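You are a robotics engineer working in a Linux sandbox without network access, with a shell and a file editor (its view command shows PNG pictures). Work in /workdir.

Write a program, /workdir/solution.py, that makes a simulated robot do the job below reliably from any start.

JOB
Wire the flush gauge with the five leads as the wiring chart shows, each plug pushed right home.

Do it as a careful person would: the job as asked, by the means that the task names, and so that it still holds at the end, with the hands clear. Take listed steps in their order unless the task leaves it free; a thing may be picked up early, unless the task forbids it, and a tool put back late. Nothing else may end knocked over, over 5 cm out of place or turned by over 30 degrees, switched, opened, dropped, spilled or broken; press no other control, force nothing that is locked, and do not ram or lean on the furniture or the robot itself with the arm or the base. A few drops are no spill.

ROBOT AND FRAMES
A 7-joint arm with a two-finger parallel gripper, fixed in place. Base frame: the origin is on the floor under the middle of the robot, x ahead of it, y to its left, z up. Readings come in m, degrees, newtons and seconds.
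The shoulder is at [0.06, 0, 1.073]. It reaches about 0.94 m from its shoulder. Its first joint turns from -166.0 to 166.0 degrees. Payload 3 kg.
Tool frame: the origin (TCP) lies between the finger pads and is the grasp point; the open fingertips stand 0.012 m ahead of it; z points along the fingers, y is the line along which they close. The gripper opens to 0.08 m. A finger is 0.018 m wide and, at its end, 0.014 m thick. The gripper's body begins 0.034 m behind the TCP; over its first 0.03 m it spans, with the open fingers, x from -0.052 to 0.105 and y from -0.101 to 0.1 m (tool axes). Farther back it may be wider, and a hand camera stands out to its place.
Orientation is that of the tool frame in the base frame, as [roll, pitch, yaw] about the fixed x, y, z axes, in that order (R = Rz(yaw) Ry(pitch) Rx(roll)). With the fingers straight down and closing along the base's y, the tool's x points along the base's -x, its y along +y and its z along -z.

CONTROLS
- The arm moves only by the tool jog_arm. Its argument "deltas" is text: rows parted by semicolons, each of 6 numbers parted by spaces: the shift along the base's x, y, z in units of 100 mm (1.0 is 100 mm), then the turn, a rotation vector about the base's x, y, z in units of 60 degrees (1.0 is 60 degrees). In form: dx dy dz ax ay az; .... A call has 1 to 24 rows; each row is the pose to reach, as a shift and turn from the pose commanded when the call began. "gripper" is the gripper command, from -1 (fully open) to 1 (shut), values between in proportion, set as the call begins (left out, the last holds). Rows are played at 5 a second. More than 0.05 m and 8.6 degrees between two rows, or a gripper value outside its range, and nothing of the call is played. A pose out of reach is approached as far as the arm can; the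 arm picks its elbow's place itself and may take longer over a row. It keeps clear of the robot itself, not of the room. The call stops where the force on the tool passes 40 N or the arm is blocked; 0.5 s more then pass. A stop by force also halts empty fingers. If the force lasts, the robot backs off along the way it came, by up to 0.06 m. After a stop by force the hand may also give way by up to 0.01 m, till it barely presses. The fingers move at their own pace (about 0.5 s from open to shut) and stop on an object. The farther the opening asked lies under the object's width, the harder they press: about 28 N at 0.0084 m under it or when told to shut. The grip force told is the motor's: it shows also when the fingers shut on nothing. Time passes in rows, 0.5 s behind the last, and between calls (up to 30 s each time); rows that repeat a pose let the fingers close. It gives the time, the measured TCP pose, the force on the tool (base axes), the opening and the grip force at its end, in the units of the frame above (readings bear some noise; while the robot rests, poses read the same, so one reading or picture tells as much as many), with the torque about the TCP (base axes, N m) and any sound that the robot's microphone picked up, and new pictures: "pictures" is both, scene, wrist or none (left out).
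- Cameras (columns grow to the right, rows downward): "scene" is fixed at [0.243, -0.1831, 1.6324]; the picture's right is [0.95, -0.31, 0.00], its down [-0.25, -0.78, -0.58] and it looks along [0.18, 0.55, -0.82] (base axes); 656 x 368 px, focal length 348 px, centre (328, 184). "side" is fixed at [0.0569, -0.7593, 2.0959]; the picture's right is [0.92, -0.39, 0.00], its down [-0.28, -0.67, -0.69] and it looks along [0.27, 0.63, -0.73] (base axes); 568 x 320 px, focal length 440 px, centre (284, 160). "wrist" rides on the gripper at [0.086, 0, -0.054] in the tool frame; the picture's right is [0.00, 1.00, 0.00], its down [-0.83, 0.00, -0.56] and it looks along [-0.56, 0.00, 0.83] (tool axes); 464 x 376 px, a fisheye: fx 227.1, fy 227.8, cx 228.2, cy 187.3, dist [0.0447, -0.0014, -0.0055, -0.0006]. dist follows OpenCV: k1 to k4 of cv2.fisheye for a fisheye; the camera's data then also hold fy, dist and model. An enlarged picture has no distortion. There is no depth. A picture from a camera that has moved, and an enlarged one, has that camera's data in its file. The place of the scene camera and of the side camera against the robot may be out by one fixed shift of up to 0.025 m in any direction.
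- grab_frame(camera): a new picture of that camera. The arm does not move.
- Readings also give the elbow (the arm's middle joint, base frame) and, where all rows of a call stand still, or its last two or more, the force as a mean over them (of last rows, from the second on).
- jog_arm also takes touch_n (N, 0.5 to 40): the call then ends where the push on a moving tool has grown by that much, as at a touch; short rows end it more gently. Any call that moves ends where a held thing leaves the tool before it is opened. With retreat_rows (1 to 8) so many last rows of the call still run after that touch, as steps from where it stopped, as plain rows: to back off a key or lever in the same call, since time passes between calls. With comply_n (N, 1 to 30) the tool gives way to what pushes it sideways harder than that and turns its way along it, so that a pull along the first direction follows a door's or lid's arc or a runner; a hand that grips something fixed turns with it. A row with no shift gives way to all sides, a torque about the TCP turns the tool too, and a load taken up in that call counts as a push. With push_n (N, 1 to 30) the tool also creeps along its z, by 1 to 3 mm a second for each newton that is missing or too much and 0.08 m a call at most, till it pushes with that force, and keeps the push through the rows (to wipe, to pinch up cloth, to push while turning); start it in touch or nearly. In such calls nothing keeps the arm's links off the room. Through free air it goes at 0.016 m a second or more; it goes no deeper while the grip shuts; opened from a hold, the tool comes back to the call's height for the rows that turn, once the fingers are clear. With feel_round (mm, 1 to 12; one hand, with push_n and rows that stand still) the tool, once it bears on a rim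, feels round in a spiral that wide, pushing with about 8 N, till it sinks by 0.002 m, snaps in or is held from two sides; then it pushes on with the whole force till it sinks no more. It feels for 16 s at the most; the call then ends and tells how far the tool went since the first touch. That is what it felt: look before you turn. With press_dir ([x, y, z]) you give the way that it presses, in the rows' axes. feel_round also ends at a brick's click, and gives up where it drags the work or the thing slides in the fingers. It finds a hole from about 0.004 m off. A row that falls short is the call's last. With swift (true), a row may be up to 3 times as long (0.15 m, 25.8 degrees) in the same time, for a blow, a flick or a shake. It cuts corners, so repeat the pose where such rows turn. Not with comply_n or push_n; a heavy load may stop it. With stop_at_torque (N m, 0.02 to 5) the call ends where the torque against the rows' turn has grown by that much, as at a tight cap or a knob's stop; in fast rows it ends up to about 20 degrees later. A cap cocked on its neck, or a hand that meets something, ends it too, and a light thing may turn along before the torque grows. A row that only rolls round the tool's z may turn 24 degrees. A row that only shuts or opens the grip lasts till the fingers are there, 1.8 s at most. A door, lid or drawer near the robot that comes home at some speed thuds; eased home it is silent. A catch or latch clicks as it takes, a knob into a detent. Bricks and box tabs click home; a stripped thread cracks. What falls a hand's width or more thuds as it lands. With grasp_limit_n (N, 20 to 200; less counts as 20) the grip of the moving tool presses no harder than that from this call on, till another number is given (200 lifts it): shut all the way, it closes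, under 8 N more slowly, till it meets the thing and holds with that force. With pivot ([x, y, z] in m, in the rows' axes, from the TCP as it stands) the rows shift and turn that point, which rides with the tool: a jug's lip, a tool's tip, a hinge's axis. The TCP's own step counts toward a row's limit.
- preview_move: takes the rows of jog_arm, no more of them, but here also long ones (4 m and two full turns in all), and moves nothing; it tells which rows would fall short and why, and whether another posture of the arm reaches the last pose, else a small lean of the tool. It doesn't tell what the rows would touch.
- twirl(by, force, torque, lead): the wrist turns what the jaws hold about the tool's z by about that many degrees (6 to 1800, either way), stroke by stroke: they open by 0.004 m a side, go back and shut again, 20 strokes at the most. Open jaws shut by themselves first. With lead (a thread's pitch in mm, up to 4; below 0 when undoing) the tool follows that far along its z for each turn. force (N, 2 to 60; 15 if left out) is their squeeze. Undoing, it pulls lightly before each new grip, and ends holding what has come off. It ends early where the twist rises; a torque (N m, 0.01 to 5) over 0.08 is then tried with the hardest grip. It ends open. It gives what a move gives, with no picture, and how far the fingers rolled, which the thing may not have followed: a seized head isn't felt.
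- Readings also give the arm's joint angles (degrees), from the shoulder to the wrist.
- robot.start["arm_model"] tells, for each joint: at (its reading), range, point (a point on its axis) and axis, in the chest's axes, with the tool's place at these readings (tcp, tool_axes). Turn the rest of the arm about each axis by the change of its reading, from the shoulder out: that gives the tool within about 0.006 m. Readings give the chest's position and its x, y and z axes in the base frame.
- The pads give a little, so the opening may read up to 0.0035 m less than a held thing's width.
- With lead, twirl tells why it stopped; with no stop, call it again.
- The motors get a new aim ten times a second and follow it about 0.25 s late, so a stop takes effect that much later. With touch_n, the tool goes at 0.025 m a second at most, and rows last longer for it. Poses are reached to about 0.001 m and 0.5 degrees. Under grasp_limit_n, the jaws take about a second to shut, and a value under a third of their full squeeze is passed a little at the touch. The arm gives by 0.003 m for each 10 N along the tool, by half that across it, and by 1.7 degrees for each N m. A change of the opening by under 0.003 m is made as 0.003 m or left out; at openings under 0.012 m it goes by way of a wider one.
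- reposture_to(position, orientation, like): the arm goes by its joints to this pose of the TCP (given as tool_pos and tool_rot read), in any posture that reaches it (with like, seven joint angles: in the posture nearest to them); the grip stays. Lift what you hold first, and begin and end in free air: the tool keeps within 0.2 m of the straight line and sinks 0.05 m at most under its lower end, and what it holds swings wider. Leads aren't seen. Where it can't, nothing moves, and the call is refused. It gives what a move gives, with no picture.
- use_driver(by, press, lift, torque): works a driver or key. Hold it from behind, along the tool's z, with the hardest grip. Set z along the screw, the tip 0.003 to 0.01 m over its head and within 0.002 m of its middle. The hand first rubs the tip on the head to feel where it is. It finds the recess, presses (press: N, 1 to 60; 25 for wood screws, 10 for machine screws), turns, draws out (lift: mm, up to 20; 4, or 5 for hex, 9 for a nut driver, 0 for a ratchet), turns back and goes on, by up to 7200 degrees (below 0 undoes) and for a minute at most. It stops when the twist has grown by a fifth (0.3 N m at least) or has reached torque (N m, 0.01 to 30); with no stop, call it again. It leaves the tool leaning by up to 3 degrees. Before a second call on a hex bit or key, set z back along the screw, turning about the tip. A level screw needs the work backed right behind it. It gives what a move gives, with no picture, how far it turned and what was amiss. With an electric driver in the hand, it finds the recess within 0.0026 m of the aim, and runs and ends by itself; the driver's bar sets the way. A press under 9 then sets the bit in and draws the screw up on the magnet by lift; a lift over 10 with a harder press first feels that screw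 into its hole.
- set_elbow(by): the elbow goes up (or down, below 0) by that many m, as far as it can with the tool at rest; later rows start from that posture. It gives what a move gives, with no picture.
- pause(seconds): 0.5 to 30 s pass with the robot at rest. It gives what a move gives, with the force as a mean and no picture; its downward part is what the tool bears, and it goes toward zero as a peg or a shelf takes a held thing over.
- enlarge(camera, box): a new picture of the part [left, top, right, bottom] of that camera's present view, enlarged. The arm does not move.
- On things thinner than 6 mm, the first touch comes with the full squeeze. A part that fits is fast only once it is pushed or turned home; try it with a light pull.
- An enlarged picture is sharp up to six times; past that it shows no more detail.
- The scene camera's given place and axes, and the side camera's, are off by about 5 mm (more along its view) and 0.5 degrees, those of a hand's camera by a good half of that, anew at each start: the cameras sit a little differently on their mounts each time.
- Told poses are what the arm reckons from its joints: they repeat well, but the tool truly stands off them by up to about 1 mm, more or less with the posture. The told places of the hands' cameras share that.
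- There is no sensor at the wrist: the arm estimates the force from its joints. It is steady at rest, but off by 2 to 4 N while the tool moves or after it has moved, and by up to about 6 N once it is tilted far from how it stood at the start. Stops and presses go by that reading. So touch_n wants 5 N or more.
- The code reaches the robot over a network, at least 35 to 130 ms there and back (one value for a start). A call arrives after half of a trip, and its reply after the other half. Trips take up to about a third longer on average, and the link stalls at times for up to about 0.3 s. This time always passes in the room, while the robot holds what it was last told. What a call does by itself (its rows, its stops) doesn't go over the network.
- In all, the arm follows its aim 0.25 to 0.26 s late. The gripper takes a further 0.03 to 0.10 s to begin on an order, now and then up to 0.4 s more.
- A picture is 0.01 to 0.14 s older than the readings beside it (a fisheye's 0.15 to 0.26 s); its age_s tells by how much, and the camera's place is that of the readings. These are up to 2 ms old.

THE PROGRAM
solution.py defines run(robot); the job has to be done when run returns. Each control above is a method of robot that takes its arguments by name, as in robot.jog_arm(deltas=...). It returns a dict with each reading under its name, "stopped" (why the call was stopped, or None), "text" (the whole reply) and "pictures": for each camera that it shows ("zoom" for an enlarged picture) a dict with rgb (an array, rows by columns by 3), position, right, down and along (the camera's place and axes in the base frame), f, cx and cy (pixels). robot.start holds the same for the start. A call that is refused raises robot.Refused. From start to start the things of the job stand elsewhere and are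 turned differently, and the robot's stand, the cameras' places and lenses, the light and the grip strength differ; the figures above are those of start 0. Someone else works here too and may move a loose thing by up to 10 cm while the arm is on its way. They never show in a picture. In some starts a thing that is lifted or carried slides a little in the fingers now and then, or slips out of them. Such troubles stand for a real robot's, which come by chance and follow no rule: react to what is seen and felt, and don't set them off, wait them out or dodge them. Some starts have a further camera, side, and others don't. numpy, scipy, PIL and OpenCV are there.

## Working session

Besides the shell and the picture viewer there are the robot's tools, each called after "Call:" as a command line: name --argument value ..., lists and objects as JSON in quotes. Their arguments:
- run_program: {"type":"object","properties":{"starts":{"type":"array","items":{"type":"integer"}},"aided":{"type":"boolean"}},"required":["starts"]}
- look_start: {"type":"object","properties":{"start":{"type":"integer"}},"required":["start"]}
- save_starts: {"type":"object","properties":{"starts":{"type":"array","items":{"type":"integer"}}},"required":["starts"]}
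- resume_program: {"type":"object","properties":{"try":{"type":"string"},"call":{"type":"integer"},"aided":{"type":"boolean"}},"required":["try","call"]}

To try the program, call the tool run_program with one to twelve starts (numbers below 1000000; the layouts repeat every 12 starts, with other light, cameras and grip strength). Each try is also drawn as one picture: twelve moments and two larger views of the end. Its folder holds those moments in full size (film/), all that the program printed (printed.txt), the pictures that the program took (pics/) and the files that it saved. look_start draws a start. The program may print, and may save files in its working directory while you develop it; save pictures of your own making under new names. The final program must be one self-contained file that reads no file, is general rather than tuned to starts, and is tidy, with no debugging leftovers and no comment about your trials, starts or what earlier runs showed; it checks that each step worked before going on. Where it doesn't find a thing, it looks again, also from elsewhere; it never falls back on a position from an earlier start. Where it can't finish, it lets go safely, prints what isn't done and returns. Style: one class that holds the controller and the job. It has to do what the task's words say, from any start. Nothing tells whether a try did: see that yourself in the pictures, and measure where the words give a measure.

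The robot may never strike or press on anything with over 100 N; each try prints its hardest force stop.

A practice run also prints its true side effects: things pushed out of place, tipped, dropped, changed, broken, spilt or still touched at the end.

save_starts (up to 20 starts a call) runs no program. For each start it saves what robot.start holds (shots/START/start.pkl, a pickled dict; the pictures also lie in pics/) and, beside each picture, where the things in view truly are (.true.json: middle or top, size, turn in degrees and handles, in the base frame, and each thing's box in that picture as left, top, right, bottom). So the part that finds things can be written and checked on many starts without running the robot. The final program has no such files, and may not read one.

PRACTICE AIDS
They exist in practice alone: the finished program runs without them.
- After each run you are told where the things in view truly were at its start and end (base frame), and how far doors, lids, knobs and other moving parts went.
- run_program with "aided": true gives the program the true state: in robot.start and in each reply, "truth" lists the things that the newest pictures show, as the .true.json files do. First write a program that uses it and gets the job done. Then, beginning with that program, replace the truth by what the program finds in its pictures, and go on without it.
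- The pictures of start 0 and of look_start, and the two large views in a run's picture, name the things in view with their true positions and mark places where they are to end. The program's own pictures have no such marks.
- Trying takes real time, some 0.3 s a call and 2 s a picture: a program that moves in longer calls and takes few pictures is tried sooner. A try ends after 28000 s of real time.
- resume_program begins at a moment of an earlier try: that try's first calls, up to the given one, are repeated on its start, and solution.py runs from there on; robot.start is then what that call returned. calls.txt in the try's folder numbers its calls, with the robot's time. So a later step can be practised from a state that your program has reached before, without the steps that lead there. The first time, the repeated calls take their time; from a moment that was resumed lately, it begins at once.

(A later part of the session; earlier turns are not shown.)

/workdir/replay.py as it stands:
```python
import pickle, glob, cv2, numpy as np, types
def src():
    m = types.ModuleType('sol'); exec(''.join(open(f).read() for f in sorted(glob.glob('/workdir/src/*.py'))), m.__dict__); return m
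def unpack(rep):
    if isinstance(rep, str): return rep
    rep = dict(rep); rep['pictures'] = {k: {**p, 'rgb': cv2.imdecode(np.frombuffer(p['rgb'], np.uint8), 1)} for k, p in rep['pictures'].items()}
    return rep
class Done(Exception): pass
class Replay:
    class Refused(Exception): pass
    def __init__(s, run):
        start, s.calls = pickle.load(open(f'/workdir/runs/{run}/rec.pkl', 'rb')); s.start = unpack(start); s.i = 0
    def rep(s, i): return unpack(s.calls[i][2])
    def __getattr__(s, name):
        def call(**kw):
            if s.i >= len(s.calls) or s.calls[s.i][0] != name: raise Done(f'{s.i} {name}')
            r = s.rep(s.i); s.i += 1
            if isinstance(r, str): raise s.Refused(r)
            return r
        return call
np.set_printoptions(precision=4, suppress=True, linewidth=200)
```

```bash
cd /workdir && cat src/50_job.py src/60_run.py; cat exp.py; cat mk.sh; cat dev_rec.py
```

```text
    # ------------------------------------------------------------------ handling

    def sweep(self, poses, **options):
        """Takes what is held through poses, each as near as the arm gets; tells whether it got to the last."""
        return self.follow([self.within_reach(pose) for pose in poses], **options)

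    def carry(self, goal, lowest, **options):
        """Takes what is held up, across and down to a pose, no higher than it takes to clear the gauge."""
        heights = self.heights()
        for height in np.arange(lowest, CLEAR_HEIGHT, 0.02):
            start, end = (raised(pose, max(height - self.in_gauge(pose[0])[2], 0.0)) for pose in (self.pose(), goal))
            across = [self.within_reach(pose) for pose in between(start, end, 0.025)]
            if all(self.fits(raised(pose, -0.012), self.width + 0.01, heights) for pose in across):
                break
        way = between(self.pose(), start, 0.015) + [start] + across + [end] + between(end, goal, 0.015)
        if not self.follow(way, **options):
            raise RuntimeError('what was held did not get to its place')

    def hoist(self, colour, grasp):
        """Lifts a lead slowly until it hangs free. Where it catches it is let down a little and lifted once more."""
        depth, left, _ = self.in_gauge(self.position)
        top = self.place(min(depth, -0.16), left, LIFT), self.heading, max(self.lean, 14.0), 0.0
        self.move_by(0.025 * UP, 0.01)
        for force in (6.0, min(6.0 + 1.5 * len(self.tried[colour]), 15.0)):
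            clear = raised(self.pose(), 0.02)
            free = self.sweep([clear] + between(clear, top, 0.029), touch_n=force if self.plugged else 15.0)
            self.keep_hold(grasp)
            if free:
                return
            self.in_doubt = True
            self.move_by(-np.clip(self.in_gauge(self.position)[2] - 0.1, 0.0, 0.06) * UP, 0.015)
        raise RuntimeError('the %s lead is caught' % colour)

    def draw_out(self, colour, grasp, across=False):
        """Lifts a lead clear of the others and lays it along the bench on top of them, its far plug first."""
        landing = self.landing(colour, grasp.socket)[1]
        self.landings[colour].append(landing.middle)
        self.hoist(colour, grasp)
        line = self.lay_line(landing, across)
        way = [pose for leg in zip(line, line[1:], (0.005, 0.002, 0.008, 0.018)) for pose in between(*leg)]
        if not (self.sweep(between(self.pose(), line[0], 0.02, eased=True) + line[:1] * 5) and self.sweep(way)):
            raise RuntimeError('the %s lead was stopped on its way' % colour)
        self.keep_hold(grasp)

    def lower(self, pose):
        """Comes straight down to a pose. Where it meets something it stops and lets off the pressure."""
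        free = all(self.move(raised(pose, rise), step, touch_n=7.0) for rise, step in ((0.008, 0.005), (0.0, 0.002)))
        low = self.position[2]
        if not free or low > pose[0][2] + 0.0006:
            for _ in range(8):
                self.nudge(0.0006 * UP, 1)
                if self.position[2] > low + 0.0003:
                    break

    def let_go(self, room=0.009, back=0.0):
        """Opens the fingers by some room, draws them back from the gauge and raises the hand."""
        self.grip(min(self.width + room, 0.08))
        if back > 0.0:
            self.move_by(-back * self.frame[0], 0.004)
        self.move_by(0.05 * UP, 0.012)

    def approach(self, grasp):
        """Brings the open hand over a grasp; tells whether the arm can make it."""
        if not self.fly(raised(grasp.pose, CLEAR_HEIGHT - self.in_gauge(grasp.pose[0])[2])):
            return False
        way = self.robot.preview_move(deltas=self.rows(between(self.pose(), grasp.pose, 0.03)))
        return 'would fall short' not in way['text'] and self.move(raised(grasp.pose, 0.05), gripper=1.0 - grasp.opening / 0.04)

    def aim(self, plug, grasp):
        """Looks at a loose plug from over its grasp; returns both as they are now."""
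        seen = self.sight(plug)
        if seen.score < 0.5:
            if sum(np.linalg.norm(position - grasp.pose[0]) < 0.012 for position in self.tried[plug.colour]) < 2:
                raise RuntimeError('the %s plug is no longer where it was' % plug.colour)
            seen = plug
        grasps = [(cost + 0.02 * abs(other.pose[2] - grasp.pose[2]), other)
                  for cost, other in self.plug_grasps(changed(seen, shape=plug.shape), self.surroundings(plug), grasp.socket)]
        if not grasps:
            raise RuntimeError('the %s plug cannot be taken as it lies' % plug.colour)
        best = min(grasps, key=FIRST)[1]
        return seen, changed(best, pose=(best.pose[0], self.heading + wrap(best.pose[1] - self.heading), *best.pose[2:]))

    def take(self, grasp, feel=0.0):
        """Comes down to a grasp, or a little farther to feel for the bench, and shuts the fingers."""
        self.move(raised(grasp.pose, 0.05))
        self.lower(raised(grasp.pose, -feel))
        if self.position[2] - grasp.pose[0][2] > 0.005:
            raise RuntimeError('something is in the way of the fingers')
        self.grip(0.0)

    def holds(self, width):
        """Tells whether the fingers press on something of a width."""
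        return self.reply['gripper_force'] > 10.0 and -0.0025 < self.width - width < 0.001

    def keep_hold(self, grasp):
        if not self.holds(grasp.width):
            raise RuntimeError('the fingers do not hold what they should')

    def lay(self, colour):
        """Lays what is held in a clear place."""
        pose = self.resting_pose(colour)
        self.carry(raised(pose, 0.02), 0.06, touch_n=7.0)
        self.lower(pose)
        self.let_go(0.025)

    def push(self):
        """Pushes a plug whose pin is in its socket on; tells whether it snapped home."""
        for force in (20.0, 26.0):
            if not self.heard('snap'):
                self.move_by(0.012 * self.frame[0], 0.001, touch_n=force)
        return self.heard('snap')

    def enter(self, pose):
        """Brings the held plug to a pose where half of its pin is in. A pin that meets the rim feels for the hole."""
        self.move(pose, 0.0015, touch_n=8.0)
        if self.reply['stopped'] and (pose[0] - self.position) @ self.frame[0] > 0.002:
            self.nudge(0.0 * UP, 5, push_n=20.0, feel_round=5.0, press_dir=self.frame[0].tolist())

    def pull_out(self, grasp):
        """Draws the held plug straight back out of its socket."""
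        doubt = self.in_doubt
        self.move_by(-0.028 * self.frame[0], 0.002)
        self.in_doubt = True
        self.keep_hold(grasp)
        self.in_doubt = doubt
        del self.plugged[grasp.socket]

    def in_hand(self, plug):
        """The held plug as it sits in the fingers, which are lined up before its socket."""
        self.settle(0.8)
        return fit_plug(plug, self.zoom(plug.middle, 0.035), along=8.0, up=6.0, pitch=20.0)

    def plug_in(self, plug, grasp, taken):
        """Carries a plug that was taken at a pose to its socket and pushes it home. A first plug draws its lead out."""
        self.keep_hold(grasp)
        left = grasp.socket
        if len(self.free_sockets(plug.colour)) == 2:
            self.draw_out(plug.colour, grasp)
        before, entered, home = (self.lined_up(plug, taken, left, gap, grasp.roll) for gap in (PIN + 0.018, PIN / 2, 0.0))
        self.carry(raised(before, 0.015), 0.105)
        self.move(before, 0.01)
        self.keep_hold(grasp)
        self.in_hand(new_plug(plug.colour, self.place(-PIN - 0.018 - plug.shape[0], left, SOCKET_HEIGHT), self.facing))
        middle = self.place(plug.shape[0] - STANDS_OUT, left, SOCKET_HEIGHT)
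        self.plugged[left] = changed(new_plug(plug.colour, middle, self.facing), grasp=changed(grasp, pose=home))
        self.enter(entered)
        if not self.push():
            self.pull_out(grasp)
            raise RuntimeError('the %s plug did not go home' % plug.colour)
        self.tried[plug.colour] = []
        self.let_go(back=(self.position - home[0]) @ self.frame[0] + 0.002)

    def put_away(self, colour):
        """Ends a step that failed: what is still carried is laid on the bench, and the hand comes clear."""
        if self.width > 0.002 and self.reply['gripper_force'] > 10.0 and self.in_gauge(self.position)[2] > 0.03:
            try:
                return self.lay(colour)
            except RuntimeError:
                self.lower(self.grasp_at(self.position, self.heading, self.lean, 0.0, 0.0, 0.002).pose)
        return self.let_go(0.02)

    # ------------------------------------------------------------------ the steps, each begun over its grasp

    def connect(self, plug, grasp):
        """Takes a loose plug and plugs it in. A flat plug on its edge serves to lay its lead's other plug flat."""
        plug, grasp = self.aim(plug, grasp)
        self.take(grasp)
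        if plug.colour != 'black' or not self.holds(2.0 * ON_EDGE[1]):
            self.plug_in(changed(plug, shape=shape_of(plug.colour)), grasp, self.pose())
        elif len(self.free_sockets(plug.colour)) == 2:
            self.draw_out(plug.colour, changed(grasp, width=self.width), across=True)
            self.lay(plug.colour)
        else:
            self.tried[plug.colour] += [grasp.pose[0]] * 3
            raise RuntimeError('the black plug stands on its edge')

    def fetch(self, plug, grasp):
        """Takes a lead by its cord and lays it out where its plugs can be taken."""
        self.take(grasp, 0.0015)
        self.keep_hold(grasp)
        self.draw_out(plug.colour, grasp)
        self.lay(plug.colour)

    def replug(self, plug, grasp):
        """Feels for a plug in its socket, draws it out and plugs it in anew: to lay its lead out again, or to get it home."""
        shift = -self.suspects.get(grasp.socket, 0.0) * self.frame[0]
        self.take(changed(grasp, pose=(grasp.pose[0] + shift, *grasp.pose[1:])))
        self.suspects.pop(grasp.socket, None)
        if not self.holds(grasp.width):
            del self.plugged[grasp.socket]
            raise RuntimeError('the %s plug has come out' % plug.colour)
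        taken = self.pose()
        self.pull_out(grasp)
        self.plug_in(changed(plug, middle=plug.middle + shift), grasp, taken)

    # ------------------------------------------------------------------ the job

    def step(self):
        """Does the best step that the arm can make; tells whether it went well."""
        for method, plug, grasp in self.choices()[:12]:
            self.tried[plug.colour].append(grasp.pose[0])
            if self.approach(grasp):
                try:
                    method(plug, grasp)
                    self.in_doubt |= len(self.plugged) == len(SOCKETS) and method == self.connect
                    return True
                except RuntimeError as trouble:
                    print('Trying again:', trouble)
                    self.put_away(plug.colour)
                    break
        return False

    def work(self):
        self.find_gauge()
        self.wiring = self.read_chart(self.read_labels(self.survey_gauge()))
        misses = 0
        for _ in range(60):
            self.scan((0.0, 0.14, -0.14)[misses % 3])
            if len(self.plugged) == len(SOCKETS) and not self.in_doubt and not self.suspects:
                return
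            misses = 0 if self.step() else misses + 1
            if misses > 12:
                break
        raise RuntimeError('too many steps failed')

    def run(self):
        try:
            self.work()
        except (RuntimeError, self.robot.Refused) as trouble:
            print('Stopped:', trouble)
            self.let_go()
        for colour in COLOURS:
            count = sum(plug.colour == colour and left not in self.suspects for left, plug in self.plugged.items())
            if count < 2:
                print('Not done: the %s lead has %d of its 2 plugs in.' % (colour, count))


def run(robot):
    GaugeWirer(robot).run()

_LOG = open('log.txt', 'w', buffering=1)
_RESUME = None
_CAP = 1500
def _log(*a): print(*a, file=_LOG)
def _mm(p, n=0): return '(' + ','.join('%.*f' % (n, v) for v in _W.in_gauge(np.array(p))*1000) + ')'
def _f(x):
    if isinstance(x, SimpleNamespace):
        d = vars(x)
        if 'middle' in d: return '<%s%s%s h%.1f p%.1f s%.2f>' % (x.colour, '|' if x.shape == ON_EDGE else '', _mm(x.middle, 1), wrap(x.heading), x.pitch, d.get('score', 0))
        if 'opening' in d and 'pose' in d: return '<G%s h%.0f l%.0f o%.0f ->%s r%.0f>' % (_mm(x.pose[0]), x.pose[1], x.pose[2], x.opening*1000, x.socket, d.get('roll', 0))
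        return ''
    if isinstance(x, tuple) and len(x) == 4 and isinstance(x[0], np.ndarray): return '<P%s h%.0f l%.0f r%.0f>' % (_mm(x[0], 1), *x[1:])
    if isinstance(x, (list, tuple)): return ' '.join(_f(v) for v in x)
    if isinstance(x, np.ndarray): return ''
    if isinstance(x, float): return '%.4g' % x
    return str(x)
def _truths(w, since):
    out = {}
    for name, kw, rep in w.robot.calls[since:]:
        if isinstance(rep, dict):
            for t in rep.get('truth') or []:
                if 'plug' in t['name']: out[(t['name'], tuple(np.round(t['centre'], 2)))] = t
    return list(out.values())
def _tf(t): return '%s%s h%.0f t%s' % (t['name'][:3], _mm(t['centre']), wrap(t['yaw'] + 90), t['tilt'])
_STEPS = ('connect', 'fetch', 'replug')
def _wrap(name):
    f = getattr(GaugeWirer, name)
    def g(self, *a, **k):
        global _W; _W = self
        n0, t0 = len(self.robot.calls), _time.process_time()
        if name == 'scan' and self.reply['clock'] > _CAP: raise RuntimeError('CAP')
        if name == 'scan' and self.wiring: _log('PLUGGED #%d' % n0, {l: (p.colour, p.grasp.pose[0].round(5).tolist(), *map(float, p.grasp.pose[1:]), float(p.grasp.width), float(p.grasp.opening)) for l, p in self.plugged.items()})
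        if name in _STEPS: _log('#%d t%.0f CHOICE %s %s %s' % (n0, self.reply['clock'], name, a[0].colour, _f(a[1])))
        try: r = f(self, *a, **k)
        except RuntimeError as e:
            if not getattr(e, 'told', 0): _log('#%d-%d %s TROUBLE %s | at %s w%s' % (n0, len(self.robot.calls), name, e, _mm(self.position, 1) if self.origin is not None else '', self.width))
            e.told = 1; raise
        r_ = _f(r) if name not in ('survey_gauge', 'choices', 'read_chart') else ''
        if name == 'scan':
            T = _truths(self, n0)
            r_ = ' '.join('%s(%.0f,%.0f,%.0f)' % (p.colour[:3], *(self.in_gauge(p.middle)[:2]*1000), wrap(p.heading)) for p in sorted(self.loose, key=lambda p: p.colour)) + ' plugged %d' % len(self.plugged)
            if self.suspects: r_ += ' SUSPECTS %s' % self.suspects
            for t in T:
                d = self.in_gauge(np.array(t['centre']))
                if d[2] > 0.04 and -0.03 < d[0] and min(abs(d[1] - l) for l in SOCKETS) < 0.004:
                    if d[0] < -0.0205 or not any(abs(d[1] - l) < 0.004 for l in self.plugged): r_ += ' ODD ' + _tf(t)
                elif not any(p.colour in t['name'] and np.linalg.norm((p.middle - t['centre'])[:2]) < 0.012 for p in self.loose): r_ += ' MISSED ' + _tf(t)
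            if T:
                for p in self.loose:
                    if not any(p.colour in t['name'] and np.linalg.norm((p.middle - t['centre'])[:2]) < 0.012 for t in T): r_ += ' FALSE ' + _f(p)
        if name == 'survey_gauge': _log('STATE', *self.place(0, 0, SOCKET_HEIGHT), self.facing, *self.camera_error)
        if name == 'read_chart': r_ = str(r)
        if name == 'approach':
            if r: return r
            r_ = 'FAILED ' + _f(a[0])
        if name == 'draw_out': r_ = 'landing %s' % _mm(self.landings[a[0]][-1])
        if name == 'gap':
            if abs(r) < 0.001: return r
            r_ = '%s %.1f' % (a[0], r * 1000)
        if name in ('sight', 'in_hand'):
            T = _truths(self, n0); p = r
            r_ += ' from ' + _f(a[0]) + (' TRUE ' + _tf(min(T, key=lambda t: np.linalg.norm(t['centre'] - p.middle))) if T else '')
        if name in ('take', 'push', 'topple', 'lay'): r_ += ' at %s F%s w%s' % (_mm(self.position, 1), self.reply['wrist_force'], self.width)
        if name in ('plug_in', 'hoist', 'aim', 'carry', 'sweep', 'finish', 'keep_hold', *_STEPS): return r
        _log('#%d-%d t%.0f cpu%.1f %s %s' % (n0, len(self.robot.calls), self.reply['clock'], _time.process_time() - t0, name, r_))
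        return r
    setattr(GaugeWirer, name, g)
for _n in ('survey_gauge', 'read_chart', 'scan', 'gap', 'in_hand', 'hoist', 'choices', 'approach', 'sight', 'aim', 'take', 'topple', 'lay', 'carry', 'sweep', 'draw_out', 'enter', 'push', 'pull_out', 'finish', 'plug_in', 'put_away', 'work', *_STEPS):
    if hasattr(GaugeWirer, _n): _wrap(_n)
_note = GaugeWirer.note
def _note2(self, reply):
    r = _note(self, reply)
    if self.origin is not None and (reply.get('stopped') or 'out of reach' in reply['text'] or reply.get('heard')):
        _log('   ! #%d %s h%.0f l%.0f F%s w%s %s %s %s' % (len(self.robot.calls) - 1, _mm(self.position, 1), self.heading, self.lean, reply['wrist_force'], self.width, reply.get('stopped') or '', reply.get('heard') or '', 'OUT OF REACH' if 'out of reach' in reply['text'] else ''))
    return r
GaugeWirer.note = _note2
def _set_plugged(w, table):
    for left, (colour, position, heading, lean, roll, width, opening) in table.items():
        plug = new_plug(colour, None, w.facing)
        w.plugged[left] = changed(plug, middle=w.place(plug.shape[0] - STANDS_OUT, left, SOCKET_HEIGHT), grasp=SimpleNamespace(pose=(np.array(position), heading, lean, roll), width=width, opening=opening, socket=left, roll=roll))

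def run(robot):
    robot = _Rec(robot)
    if _RESUME:
        robot.start = {**robot.start, **_RESUME['start']}
        def _survey(self):
            v = _RESUME['state']; self.set_frame(np.array(v[:3]) - [0, 0, 0.045], v[3]); self.camera_error = np.array(v[4:]); _set_plugged(self, _RESUME['plugged']); _log('STATE', *v)
        GaugeWirer.find_gauge = GaugeWirer.read_labels = lambda *a: None; GaugeWirer.survey_gauge = _survey
        GaugeWirer.read_chart = lambda *a: {'red': (0.32, 0.05), 'yellow': (0.21, 0.1), 'green': (-0.21, -0.05), 'blue': (-0.3, 0.0), 'black': (-0.1, -0.4)}
    try:
        GaugeWirer(robot).run()
    finally:
        robot.save()
cd /workdir; cat src/*.py dev_rec.py exp.py $1 > solution.py; python -m pyflakes solution.py 2>/dev/null | head; python -c "import ast;ast.parse(open('solution.py').read())"

import pickle as _pickle, time as _time
class _Rec:
    """dev only: records every reply"""
    def __init__(s, robot):
        s._r = robot; s.start = robot.start; s.Refused = robot.Refused; s.calls = []
    def __getattr__(s, name):
        f = getattr(s._r, name)
        def call(**kw):
            try: rep = f(**kw)
            except s._r.Refused as e:
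                s.calls.append((name, kw, str(e))); _log('   ! REFUSED', name, e); raise
            s.calls.append((name, kw, _pack(rep))); return rep
        return call
    def save(s):
        _pickle.dump((_pack(s.start), s.calls), open('rec.pkl', 'wb'))
def _pack(rep):
    rep = dict(rep)
    rep['pictures'] = {k: {**p, 'rgb': cv2.imencode('.png', p['rgb'])[1].tobytes()} for k, p in (rep.get('pictures') or {}).items()}
    return rep
def _brief(rep):
    extra = [l for l in rep['text'].split('\n') if l.split(':')[0] not in ('clock','tool_pos','tool_rot','wrist_force','torque','gripper_width','gripper_force','joint angles','elbow','chest position','chest axes') and not l.startswith('joints allow')]
    return 't %s %s %s F %s w %s %s q %s %s' % (rep['clock'], rep['tool_pos'], rep['tool_rot'], rep['wrist_force'], rep['gripper_width'], rep['gripper_force'], [int(q) for q in rep['joint angles']], extra)
np.set_printoptions(precision=4, suppress=True, linewidth=200)
```

```bash
cd /workdir && cat src/20_gauge.py; cat lg.py t_m.py t_v.py t_plan.py mkres.py ed.py; ls runs | tail -30
```

```text
    # ------------------------------------------------------------------ the gauge

    def set_frame(self, origin, facing):
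        self.origin, self.facing = origin, facing
        self.frame = np.array([ahead(facing), ahead(facing + 90.0), UP])

    def place(self, depth, left, height):
        """A point of the gauge's frame in the base frame."""
        return self.origin + np.array([depth, left, height]) @ self.frame

    def in_gauge(self, points):
        """Points of the base frame in the gauge's frame."""
        return (points - self.origin) @ self.frame.T

    def fixed_boxes(self):
        """The gauge and the plugs that are in."""
        return GAUGE_BOXES + [((-0.055, left - 0.01, SOCKET_HEIGHT - 0.008), (0.0, left + 0.01, SOCKET_HEIGHT + 0.008))
                              for left in self.plugged]

    def find_gauge(self):
        """Finds the gauge roughly, by the yellow labels on top of its probes."""
        for x, y in ((0.42, 0.3), (0.42, 0.0), (0.4, 0.55), (0.3, 0.3), (0.55, 0.2), (0.42, -0.3)):
            self.move((np.array([x, y, BENCH_LEVEL + 0.36]), 0.0, 0.0, 0.0))
            view = self.look()
            centre = np.array([x + 0.2, y, BENCH_LEVEL + 0.08])
            grid = plane_grid(centre, ahead(-90.0), ahead(180.0), 0.7, 0.3, 0.002)
            tint, brightness = chroma(rectify(view, grid), np.median(view.rgb[60:240, 80:-80], (0, 1)))
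            yellow = (tint[..., 1] < -0.7) & (abs(tint[..., 0] - 0.25) < 0.35) & (brightness > -0.6)
            labels = [grid[blob].mean(0) for blob in blobs(morph(morph(yellow, cv2.MORPH_CLOSE, 7), cv2.MORPH_OPEN, 9), 60)
                      if (brightness[morph(blob, cv2.MORPH_DILATE, 7) & ~blob] < -0.6).mean() > 0.25]
            for four in itertools.combinations(sorted(labels[:8], key=lambda p: -p[1]), 4):
                (left, middle), misfit = np.polyfit(PROBES, np.array(four)[:, :2], 1, full=True)[:2]
                if misfit.sum() < 0.02 ** 2 and abs(np.linalg.norm(left) - 1.0) < 0.1:
                    facing = bearing(left) - 90.0
                    self.set_frame(np.r_[middle, BENCH_LEVEL] - 0.02 * ahead(facing), facing)
                    return
        raise RuntimeError('the gauge was not found')

    def face_grid(self, centre, half_width, half_height, step):
        return plane_grid(centre, -self.frame[1], -UP, half_width, half_height, step)

    def find_socket(self, view, guess, kind, reach):
        """Where a socket's middle shows on the plane of the faces, or None."""
        step, flat = 0.00025, kind not in LABELS
        half_width, half_height = 0.011 if flat else 0.0075, 0.0075
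        x, y, _ = np.moveaxis(plane_grid(np.zeros(3), *np.eye(3)[:2], half_width, half_height, step), -1, 0)
        outside = np.maximum(abs(x) - 0.0067, abs(y) - 0.0029) if flat else np.hypot(x, y) - 0.0033
        template = np.clip(outside / step + 0.5, 0.0, 1.0)
        if kind in ('probe', 'readout'):
            template -= np.clip((outside - 0.0008) / step + 0.5, 0.0, 1.0)
        template = cv2.GaussianBlur(template.astype(np.float32), (0, 0), 1.3)
        grey = rectify(view, self.face_grid(guess, half_width + reach, half_height + reach, step)).mean(2)
        if np.isnan(grey).any():
            return None
        score = cv2.matchTemplate(grey, template, cv2.TM_CCOEFF_NORMED)
        row, column = np.array(np.unravel_index(score[1:-1, 1:-1].argmax(), np.array(score.shape) - 2)) + 1
        if score[row, column] < 0.62:
            return None
        down, right = (index - (len(line) - 1) / 2 + 0.5 * (line[index - 1] - line[index + 1])
                       / (line[index - 1] - 2.0 * line[index] + line[index + 1] - 1e-9)
                       for index, line in ((row, score[:, column]), (column, score[row])))
        return guess - step * (right * self.frame[1] + down * UP)

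    def survey_gauge(self):
        """Fits the gauge's pose and the hand camera's mounting error to the sockets seen from several sides."""
        sights, views = [], []
        for left, distance, turn, lean, roll in (
                (0.265, 0.22, 0, 15, 0), (0.05, 0.21, -35, 15, 22), (0.025, 0.17, 0, 25, 0), (0.0, 0.23, 0, -5, 0),
                (0.0, 0.21, 35, 15, -22), (-0.255, 0.22, 0, 15, 0), (-0.35, 0.22, 0, 15, 0)):
            target = self.place(0.0, left, SOCKET_HEIGHT)
            self.move(viewpoint(target, distance, self.facing + turn, lean, roll))
            self.settle(1.5)
            view = self.zoom(target, 0.55 * distance)
            views.append(view)
            for offset, kind in SOCKETS.items():
                found = self.find_socket(view, self.place(0.0, offset, SOCKET_HEIGHT), kind, 0.017)
                if found is not None:
                    sights.append((view, offset, project(view, found)))

        def misfit(values):
            left = ahead(np.degrees(values[3]) + 90.0)
            errors = [project(self.mounted(view, values[4:]), values[:3] + offset * left) - pixel for view, offset, pixel in sights]
            return np.r_[np.ravel(errors), values[4:] * 30.0]

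        if len(sights) < 12:
            raise RuntimeError('too few sockets were seen')
        guess = np.r_[self.place(0.0, 0.0, SOCKET_HEIGHT), np.radians(self.facing), self.camera_error]
        fit = least_squares(misfit, guess, x_scale=0.001, loss='soft_l1')
        if np.percentile(abs(fit.fun), 80) > 1.5:
            raise RuntimeError('the sockets do not fit the gauge')
        self.set_frame(fit.x[:3] - SOCKET_HEIGHT * UP, np.degrees(fit.x[3]))
        self.camera_error = fit.x[4:]
        return [self.mounted(view, self.camera_error) for view in views]

import sys,re
run=sys.argv[1]; lo=int(sys.argv[2]) if len(sys.argv)>2 else 0; hi=int(sys.argv[3]) if len(sys.argv)>3 else 10**9
full=len(sys.argv)>4; n=0
for l in open(f'/workdir/runs/{run}/log.txt'):
    mm=re.search(r'#(\d+)',l); n=int(mm.group(1)) if mm else n
    if not lo<=n<=hi: continue
    l=re.sub(r' cpu[\d.]+','',l.strip()); l=re.sub(r' +',' ',l).replace(' p0.0','').replace(' None','').replace(' r0>','>')
    l=re.sub(r'stopped in row \d+: the force on the tool changed by as much as was asked.*got','TOUCH',l)
    l=re.sub(r'; the commanded pose[^;]*?(got|one)','',l)
    if l.startswith(('STATE','PLUGGED')) or re.search(r'(survey_gauge|read_chart|choices|enter)( \{.*)?$',l): continue
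    if not full:
        if l.startswith('!') and ('snap' in l or 'TOUCH' in l and not re.search(r',\d\d\d\.\d\) h',l)) and 'pop' not in l: continue
        if re.search(r' (sight|in_hand|take|lay|put_away|pull_out) ?',l) and 'TROUBLE' not in l or 'push True' in l or re.search(r'check <.*> True',l): continue
        if ' scan ' in l:
            if not re.search('MISSED|FALSE|ODD|SUSP',l): continue
            l=re.sub(r' scan .*plugged',' scan plugged',l)
        l=re.sub(r'(\d)\.\d(?=[,)> ])',r'\1',l) if 'PULL' not in l else l
        l=re.sub(r'#(\d+)-\d+',r'#\1',l).replace(' CHOICE','')
    print(l[:330])
"""photo maps at the first scan from each RUN:CALL on"""
from dv import *
import sys
m=src(); ims=[]
for a in sys.argv[1:]:
    run,_,calls=a.partition(':')
    for call in calls.split(','):
        call=min(c for c in scans(run) if c>=int(call))
        R,w=state(m,run); set_plugged(m,w,plugged_at(run,call)); w.find_plugs=(lambda *a:[]) if 0 else w.find_plugs
        offline_scan(m,R,w,scan_calls(R,call)); im=draw_map(m,w,photo=True); cv2.putText(im,'%s %d'%(run,call),(5,25),0,0.9,(255,255,255),2); ims.append(im)
grid(ims,2,'v/a.png',0.62)
from dv import *
import sys
ims=[]
for a in sys.argv[1:]:
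    run,idx=a.split(':'); R=Replay(run)
    for i in map(int,idx.split(',')):
        while R.calls[i][0]!='enlarge': i-=1
        im=R.rep(i)['pictures']['zoom']['rgb'][...,::-1].copy(); cv2.putText(im,str(i),(5,20),0,0.7,(255,255,255),2); ims.append(cv2.resize(im,(400,400)))
grid(ims,3,'v/a.png')
from dv import *
import time,sys,os
m=src(); ims=[]
for a in sys.argv[1:]:
    run,_,call=a.partition(':')
    if call: R,w=at_scan(m,run,int(call))
    else:
        R,w=state(m,run); offline_scan(m,R,w,scan_calls(R,scans(run)[0] if os.path.exists(f'runs/{run}/log.txt') else 24))
    t1=time.process_time(); ch=w.choices(); print(a,len(w.loose),'cpu %.1f'%(time.process_time()-t1))
    seen=[]
    for f,p,g in ch:
        if (p.colour,f) not in seen:
            seen.append((p.colour,f)); s=''; land=None
            if len(w.free_sockets(p.colour))==2 or f.__name__=='replug':
                c,land=w.landing(p.colour,g.socket); s='land %s %.1f'%((w.in_gauge(land.middle)[:2]*1000).round(),c)
            if len(seen)==1: ims.append(draw_map(m,w,g,rest=land,photo=bool(call)))
            print('  ',f.__name__,p.colour,fg(w,g),s)
grid(ims[:6],2 if len(ims)>3 else 1,'v/a.png',0.7 if len(ims)>3 else 1.0)
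"""python mkres.py RUN CALL SECONDS [extra.py]: builds solution.py for resume_program"""
from dv import *; import sys,os
run,call,secs=sys.argv[1],int(sys.argv[2]),float(sys.argv[3]); R=Replay(run)
v=[float(x) for x in [l for l in open(f'runs/{run}/log.txt') if l.startswith('STATE')][0].split()[1:]]
i=call-1
while 'clock' not in R.calls[i][2]: i-=1
res=dict(state=v,plugged=plugged_at(run,call),start={'arm_model':{'point':[list(map(float,p)) for p in R.start['arm_model']['point']]},'chest position':list(map(float,R.start['chest position']))})
os.system('sh mk.sh '+' '.join(sys.argv[4:]))
open('solution.py','a').write('\n_RESUME = %r\n_CAP = %f\n'%(res,R.calls[i][2]['clock']+secs)); print(res['plugged'])
print([l for l in open(f'runs/{run}/calls.txt')][call-2:call+1])
def edit(p, *pairs):
    s=open(p).read()
    for a,b in pairs:
        assert s.count(a)==1,(p,a,s.count(a)); s=s.replace(a,b)
    open(p,'w').write(s)
def cut(p,a,b,new):
    s=open(p).read(); i=s.index(a); j=s.index(b,i) if b else len(s); open(p,'w').write(s[:i]+new+s[j:])
015_start17
015_start18
015_start20
015_start22
015_start23
016_start13
016_start15
016_start17
016_start21
017_start0
018_start4
019_start0
019_start1
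019_start4
019_start9
020_start4
021_start0
022_start0
023_start0
023_start10
023_start2
023_start7
024_start0
024_start10
024_start2
024_start7
025_start1
025_start3
025_start4
025_start9
```

View /workdir/start0/pics/000_scene.png

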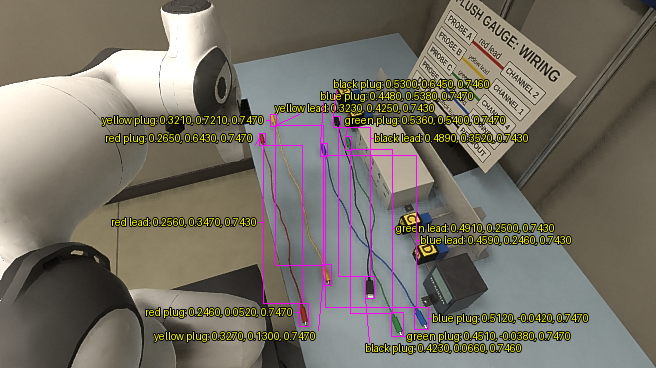

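```bash
cd /workdir && cat dv.py; python t_m.py 025_start1:0 025_start3:0 025_start9:0 024_start2:0 024_start10:0 025_start4:0
```

```text
from replay import *; from grid import grid
import re
COL={'red':(0,0,255),'yellow':(0,220,255),'green':(0,170,0),'blue':(255,80,0),'black':(40,40,40)}
def xy(m,w,p): return tuple(int(x) for x in m.cells(w.in_gauge(p))[::-1])
def draw_map(m,w,grasp=None,photo=False,traces=True,rest=None):
    g=w.map_grid(); im=np.full(g.shape,225,np.uint8); im[w.heights()>0]=170
    if photo:
        lefts=w.in_gauge(g[0])[:,1]; st=np.array([w.in_gauge(v.origin)[1] for v in w.views]); k=abs(lefts[:,None]-st).argmin(1)
        for j,v in enumerate(w.views):
            if (k==j).any(): im[:,k==j]=np.nan_to_num(m.rectify(v,g[:,k==j]))[...,::-1].clip(0,255)
    else:
        for c,mask in w.cords.items(): im[mask]=COL[c]
    for p in w.loose:
        a,b=[xy(m,w,p.middle+s*m.ahead(p.heading)) for s in (0,0.04)]
        cv2.arrowedLine(im,a,b,(255,0,255),1); cv2.circle(im,a,3,(255,255,255),1)
    if rest is not None:
        a,b=[xy(m,w,rest.middle+s*m.ahead(rest.heading)) for s in (-0.03,0.03)]; cv2.arrowedLine(im,a,b,(0,128,255),3)
    for pose,col in ((grasp and grasp.pose,(255,255,0)),):
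        if pose is not None:
            pts=w.hand(pose,grasp.opening); im[m.cells(pts[pts[:,2]<0.075])]=col
    return im[60:480,100:1300].copy()
def truth_plugs(rep):
    return [(t['name'].split()[0],np.array(t['centre']),(t['yaw']+270)%360-180,t['tilt']) for t in rep.get('truth',[]) if 'plug' in t['name']]
def state(m,run):
    R=Replay(run); w=m.GaugeWirer(R); import os
    l=[l for f in ('log.txt','printed.txt') if os.path.exists(f'/workdir/runs/{run}/{f}') for l in open(f'/workdir/runs/{run}/{f}') if l.startswith('STATE')][0]
    v=[float(x) for x in re.findall(r'-?\d+\.?\d*(?:e-?\d+)?',l)]
    w.set_frame(np.array(v[:3])-[0,0,0.045],v[3]); w.camera_error=np.array(v[4:10])
    w.wiring={'red': (0.32, 0.05), 'yellow': (0.21, 0.1), 'green': (-0.21, -0.05), 'blue': (-0.3, 0.0), 'black': (-0.1, -0.4)}
    return R,w
def scan_calls(R,start):
    """the four map zooms from call start on"""
    out=[]
    for i in range(start,len(R.calls)):
        n,kw,_=R.calls[i]
        if n=='enlarge' and kw['box'][2]-kw['box'][0]>200: out.append(i)
        if len(out)==4: return out
def offline_scan(m,R,w,idx,offset=0.0):
    it=iter(idx); w.views=[]
    def pose_at(i):
        while 'tool_pos' not in R.calls[i][2]: i-=1
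        w.note(R.calls[i][2])
    pose_at(idx[0])
    def zoom(*a):
        i=next(it); pose_at(i); v=w.as_view(R.rep(i)['pictures']['zoom']); w.views.append(v); return v
    w.move=w.fly=lambda *a,**k: True; w.settle=lambda *a: None; w.zoom=zoom; w.in_doubt=False
    w.scan(offset)
def fg(w,g): return '<%s h%.0f l%.0f o%.0f ->%s r%.0f>'%((w.in_gauge(g.pose[0])*1000).round(),g.pose[1],g.pose[2],g.opening*1000,g.socket,getattr(g,'roll',0))
def plugged_at(run,call):
    out={}
    for l in open(f'/workdir/runs/{run}/log.txt'):
        g=re.match(r'PLUGGED #(\d+) (.*)',l)
        if g and int(g.group(1))<=call: out=eval(g.group(2))
    return out
def scans(run):
    return [int(g.group(1)) for l in open(f'/workdir/runs/{run}/log.txt') for g in [re.match(r'#(\d+)-\d+ t\d+ cpu\S+ scan',l)] if g]
def set_plugged(m,w,table):
    for left,(colour,position,heading,lean,roll,width,opening) in table.items():
        plug=m.new_plug(colour,None,w.facing)
        w.plugged[left]=m.changed(plug,middle=w.place(plug.shape[0]-m.STANDS_OUT,left,0.045),grasp=m.SimpleNamespace(pose=(np.array(position),heading,lean,roll),width=width,opening=opening,socket=left,roll=roll))
def at_scan(m,run,call,offset=0.0):
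    R,w=state(m,run); set_plugged(m,w,plugged_at(run,call)); offline_scan(m,R,w,scan_calls(R,call),offset); return R,w
def gap(m,w,pose,opening):
    pts=w.hand(pose,opening); best=(9999,)
    for lo,hi in np.array(w.fixed_boxes()):
        d=np.linalg.norm(np.maximum(np.maximum(lo-pts,pts-hi),0),axis=1); k=d.argmin()
        if d[k]*1000<best[0]: best=(round(float(d[k])*1000,1),(m.hand_points(round(opening,3))[k]*1000).round(),(pts[k]*1000).round())
    return best
```

View /workdir/v/a.png

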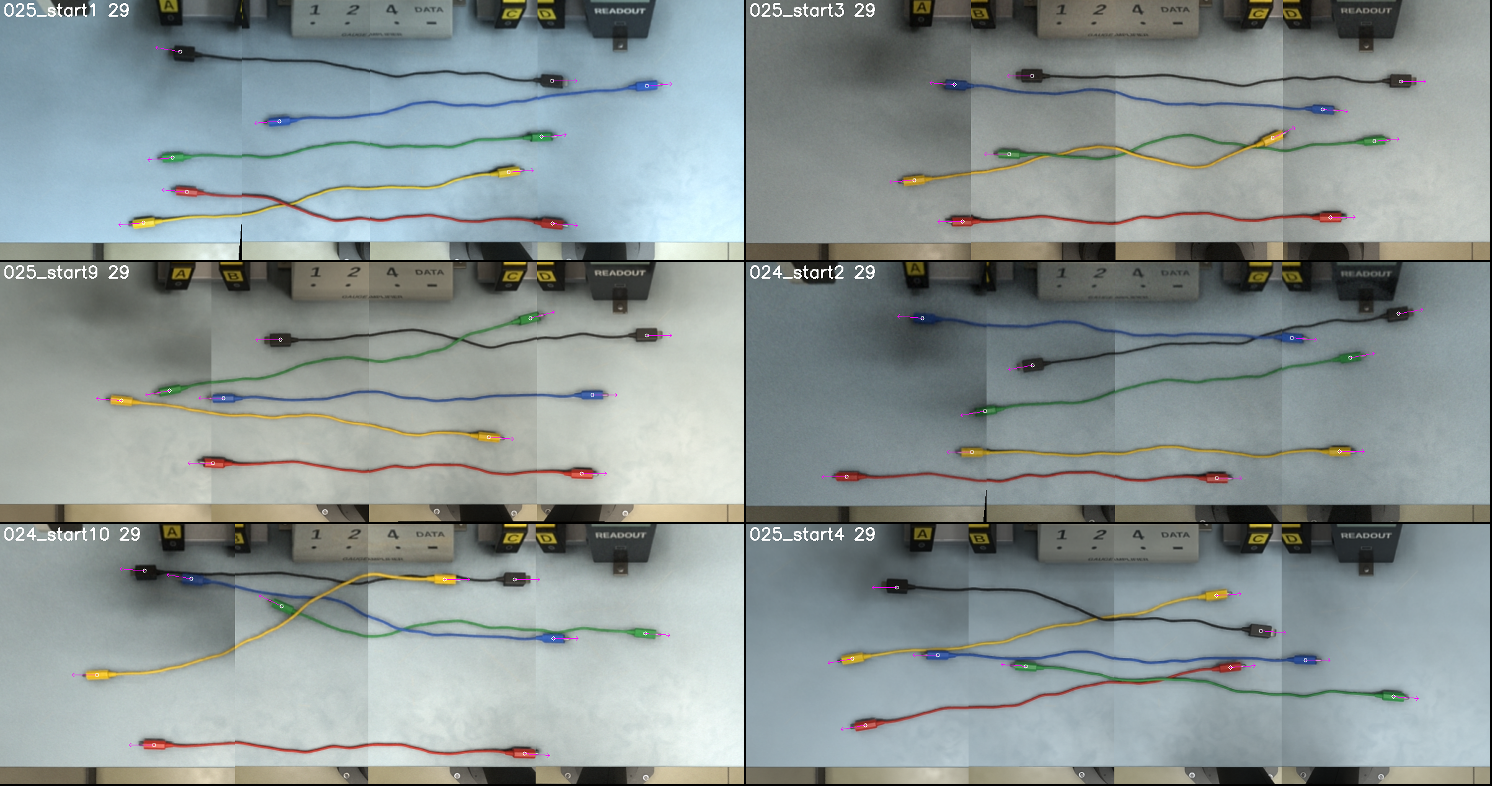

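```bash
cd /workdir && cat t_ins.py; python t_ins.py '025*' | cut -c1-200
```

```text
"""per insertion: where the hand stood at each call, relative to its first pose before the socket"""
from dv import *; import sys,glob,os
m=src()
for pat in sys.argv[1:]:
  for d in sorted(glob.glob('runs/'+pat)):
    run=os.path.basename(d); R,w=state(m,run); print('==',run)
    for l in open(d+'/log.txt'):
        g=re.match(r'#(\d+)-(\d+) .* enter',l)
        if not g: continue
        a=int(g.group(1)); i=a-1
        while 'tool_pos' not in R.calls[i][2]: i-=1
        p0=w.in_gauge(np.array(R.calls[i][2]['tool_pos']))*1000; s='%d L%.0f l%.0f:'%(a,p0[1],R.calls[i][2]['tool_rot'][1])
        for k in range(a,a+4):
            n,kw,r=R.calls[k]
            if 'gripper' in kw or not ('touch_n' in kw or 'feel_round' in kw): break
            p=w.in_gauge(np.array(r['tool_pos']))*1000-p0
            s+=' %s(%.1f,%.1f,%.1f)%s'%('FEEL' if 'feel_round' in kw else 'T%d'%kw['touch_n'],p[0]-28,p[1],p[2],'*' if 'snap' in (r.get('heard') or '') else '' if r['stopped'] else 'f')
        print(s if '*' in s else s+'  FAIL')
== 025_start1
100 L-300 l14: T8(-9.2,0.1,-1.6) FEEL(-2.1,-0.0,-0.7)*
132 L0 l14: T8(-8.4,-0.4,-0.1) FEEL(-0.2,-0.1,0.6)*
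171 L-210 l14: T8(-6.5,0.5,-0.8)f T20(-0.4,0.4,-0.4)*
203 L-50 l0: T8(-11.1,0.3,0.0) FEEL(-1.7,0.2,0.9)*
262 L210 l14: T8(-7.6,0.3,-0.3)f T20(-0.6,0.6,0.0)*
299 L209 l14: T8(-9.8,1.7,0.6) FEEL(-0.3,1.7,1.9)*
331 L100 l14: T8(-6.5,0.5,0.1)f T20(1.7,1.5,0.7)*
389 L-100 l0: T8(-11.1,0.4,-0.8) FEEL(-10.5,-0.4,-6.0) T20(-10.5,-0.5,-6.1) T26(-10.5,-0.5,-6.2)  FAIL
435 L-100 l14: T8(-9.0,0.9,-1.7) FEEL(-2.2,0.6,-0.9)*
465 L-400 l28: T8(-4.2,0.1,-0.1)f T20(0.7,0.6,0.0) T26(0.7,0.2,-0.1)  FAIL
501 L-399 l30: T8(-13.5,-0.2,-0.3) FEEL(-12.7,-3.1,4.2)f T20(-9.8,-3.9,2.3) T26(-5.5,-4.6,1.3)f  FAIL
568 L-100 l14: T8(-10.1,0.5,-0.5) FEEL(-0.6,-0.0,0.2)*
629 L-99 l14: T8(-10.6,-0.9,0.0) FEEL(-1.5,-0.5,1.0)*
== 025_start3
98 L-300 l14: T8(-7.4,-0.1,0.1) FEEL(-0.1,-0.1,0.2)*
130 L-0 l14: T8(-7.1,0.2,-0.3) FEEL(0.5,0.3,-0.1)*
169 L210 l14: T8(-8.3,-0.1,-0.4) FEEL(-0.6,0.3,0.0)*
203 L100 l41: T8(-27.1,0.1,-0.5) FEEL(2.4,-0.3,-1.4) T20(2.5,-0.1,-1.7) T26(3.9,-0.2,-2.0)  FAIL
240 L100 l14: T8(-6.6,0.4,0.3)f T20(0.3,0.5,0.1)*
313 L-50 l14: T8(-8.4,-0.1,0.1) FEEL(-0.4,-0.1,0.7)*
345 L-210 l7: T8(-7.6,0.2,-1.3) FEEL(0.1,0.1,-1.1)*
404 L-100 l14: T8(-8.4,-0.4,-0.1) FEEL(-6.0,-1.0,1.8) T20(-2.5,-0.5,1.7)*
465 L-100 l15: T8(-10.5,-0.6,0.1) FEEL(-1.9,-0.2,0.3)*
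526 L-100 l14: T8(-7.6,-0.4,0.3) FEEL(-5.7,-0.7,2.1) T20(-5.7,-0.7,2.3) T26(-5.6,-0.7,2.4)  FAIL
572 L-100 l19: T8(-8.1,-0.2,-0.3) FEEL(-5.1,-0.3,3.0) T20(-4.1,-0.1,3.0) T26(-1.5,-0.2,2.9)*
655 L-100 l19: T8(-11.2,0.1,0.1) FEEL(-2.2,0.1,0.5)*
== 025_start4
62 L-99 l14: T8(-7.2,-0.6,-1.2) FEEL(-0.6,0.2,-0.3)*
93 L-400 l28: T8(-8.1,-0.1,0.2) FEEL(-1.1,0.2,1.6)*
132 L210 l14: T8(-6.8,-0.3,-0.6)f T20(0.8,-0.1,-0.8)*
169 L210 l14: T8(-7.3,-0.2,-0.4)f T20(-0.1,-0.2,-0.4)*
200 L101 l14: T8(-6.7,-0.4,-0.2)f T20(0.9,-0.4,-0.3)*
238 L320 l14: T8(-6.9,-0.4,-0.6)f T20(0.4,-0.2,-0.5)*
271 L50 l14: T8(-7.4,1.0,-0.6)f T20(0.6,0.5,-0.6)*
310 L-0 l0: T8(-7.1,0.2,-0.5)f T20(0.3,0.3,-0.6)*
349 L0 l-0: T8(-7.3,-0.2,-0.4) FEEL(0.4,-0.2,-0.2)*
381 L-300 l14: T8(-7.4,0.8,0.3)f T20(-0.1,0.7,0.3)*
454 L-210 l14: T8(-6.8,0.8,-0.5)f T20(0.9,0.8,-0.5)*
486 L-50 l14: T8(-6.0,-0.2,0.0)f T20(1.0,0.1,0.1)*
== 025_start9
137 L-300 l7: T8(-6.8,-0.8,-0.1) T20(-0.7,-0.7,-0.6)*
168 L0 l14: T8(-5.3,-0.9,-1.5)f T20(1.9,-0.8,-0.9)*
234 L-300 l7: T8(-8.2,-0.1,-0.1) FEEL(-0.7,-0.5,0.8)*
272 L-101 l14: T8(-9.8,0.6,0.5) FEEL(-1.0,-0.4,1.2)*
311 L-100 l14: T8(-8.7,-0.6,1.0) FEEL(-4.7,-0.6,4.6) T20(-4.6,-0.7,4.8) T26(-4.8,-0.7,4.5)  FAIL
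357 L210 l14: T8(-9.5,-0.7,-1.0) FEEL(0.4,-0.7,-0.3)*
389 L101 l6: T8(-7.0,-1.2,-0.9)f T20(-0.0,-1.2,-1.3)*
500 L320 l13: T8(-8.2,0.4,-1.4) FEEL(-4.0,-1.7,-2.5) T20(-3.7,-1.5,-2.5) T26(-0.9,-1.4,-3.7)  FAIL
549 L50 l14: T8(-8.0,-0.4,0.2) FEEL(-0.3,-0.7,0.7)*
586 L50 l13: T8(-7.5,-1.1,-1.9)f T20(-0.5,-1.1,-2.2)*
```

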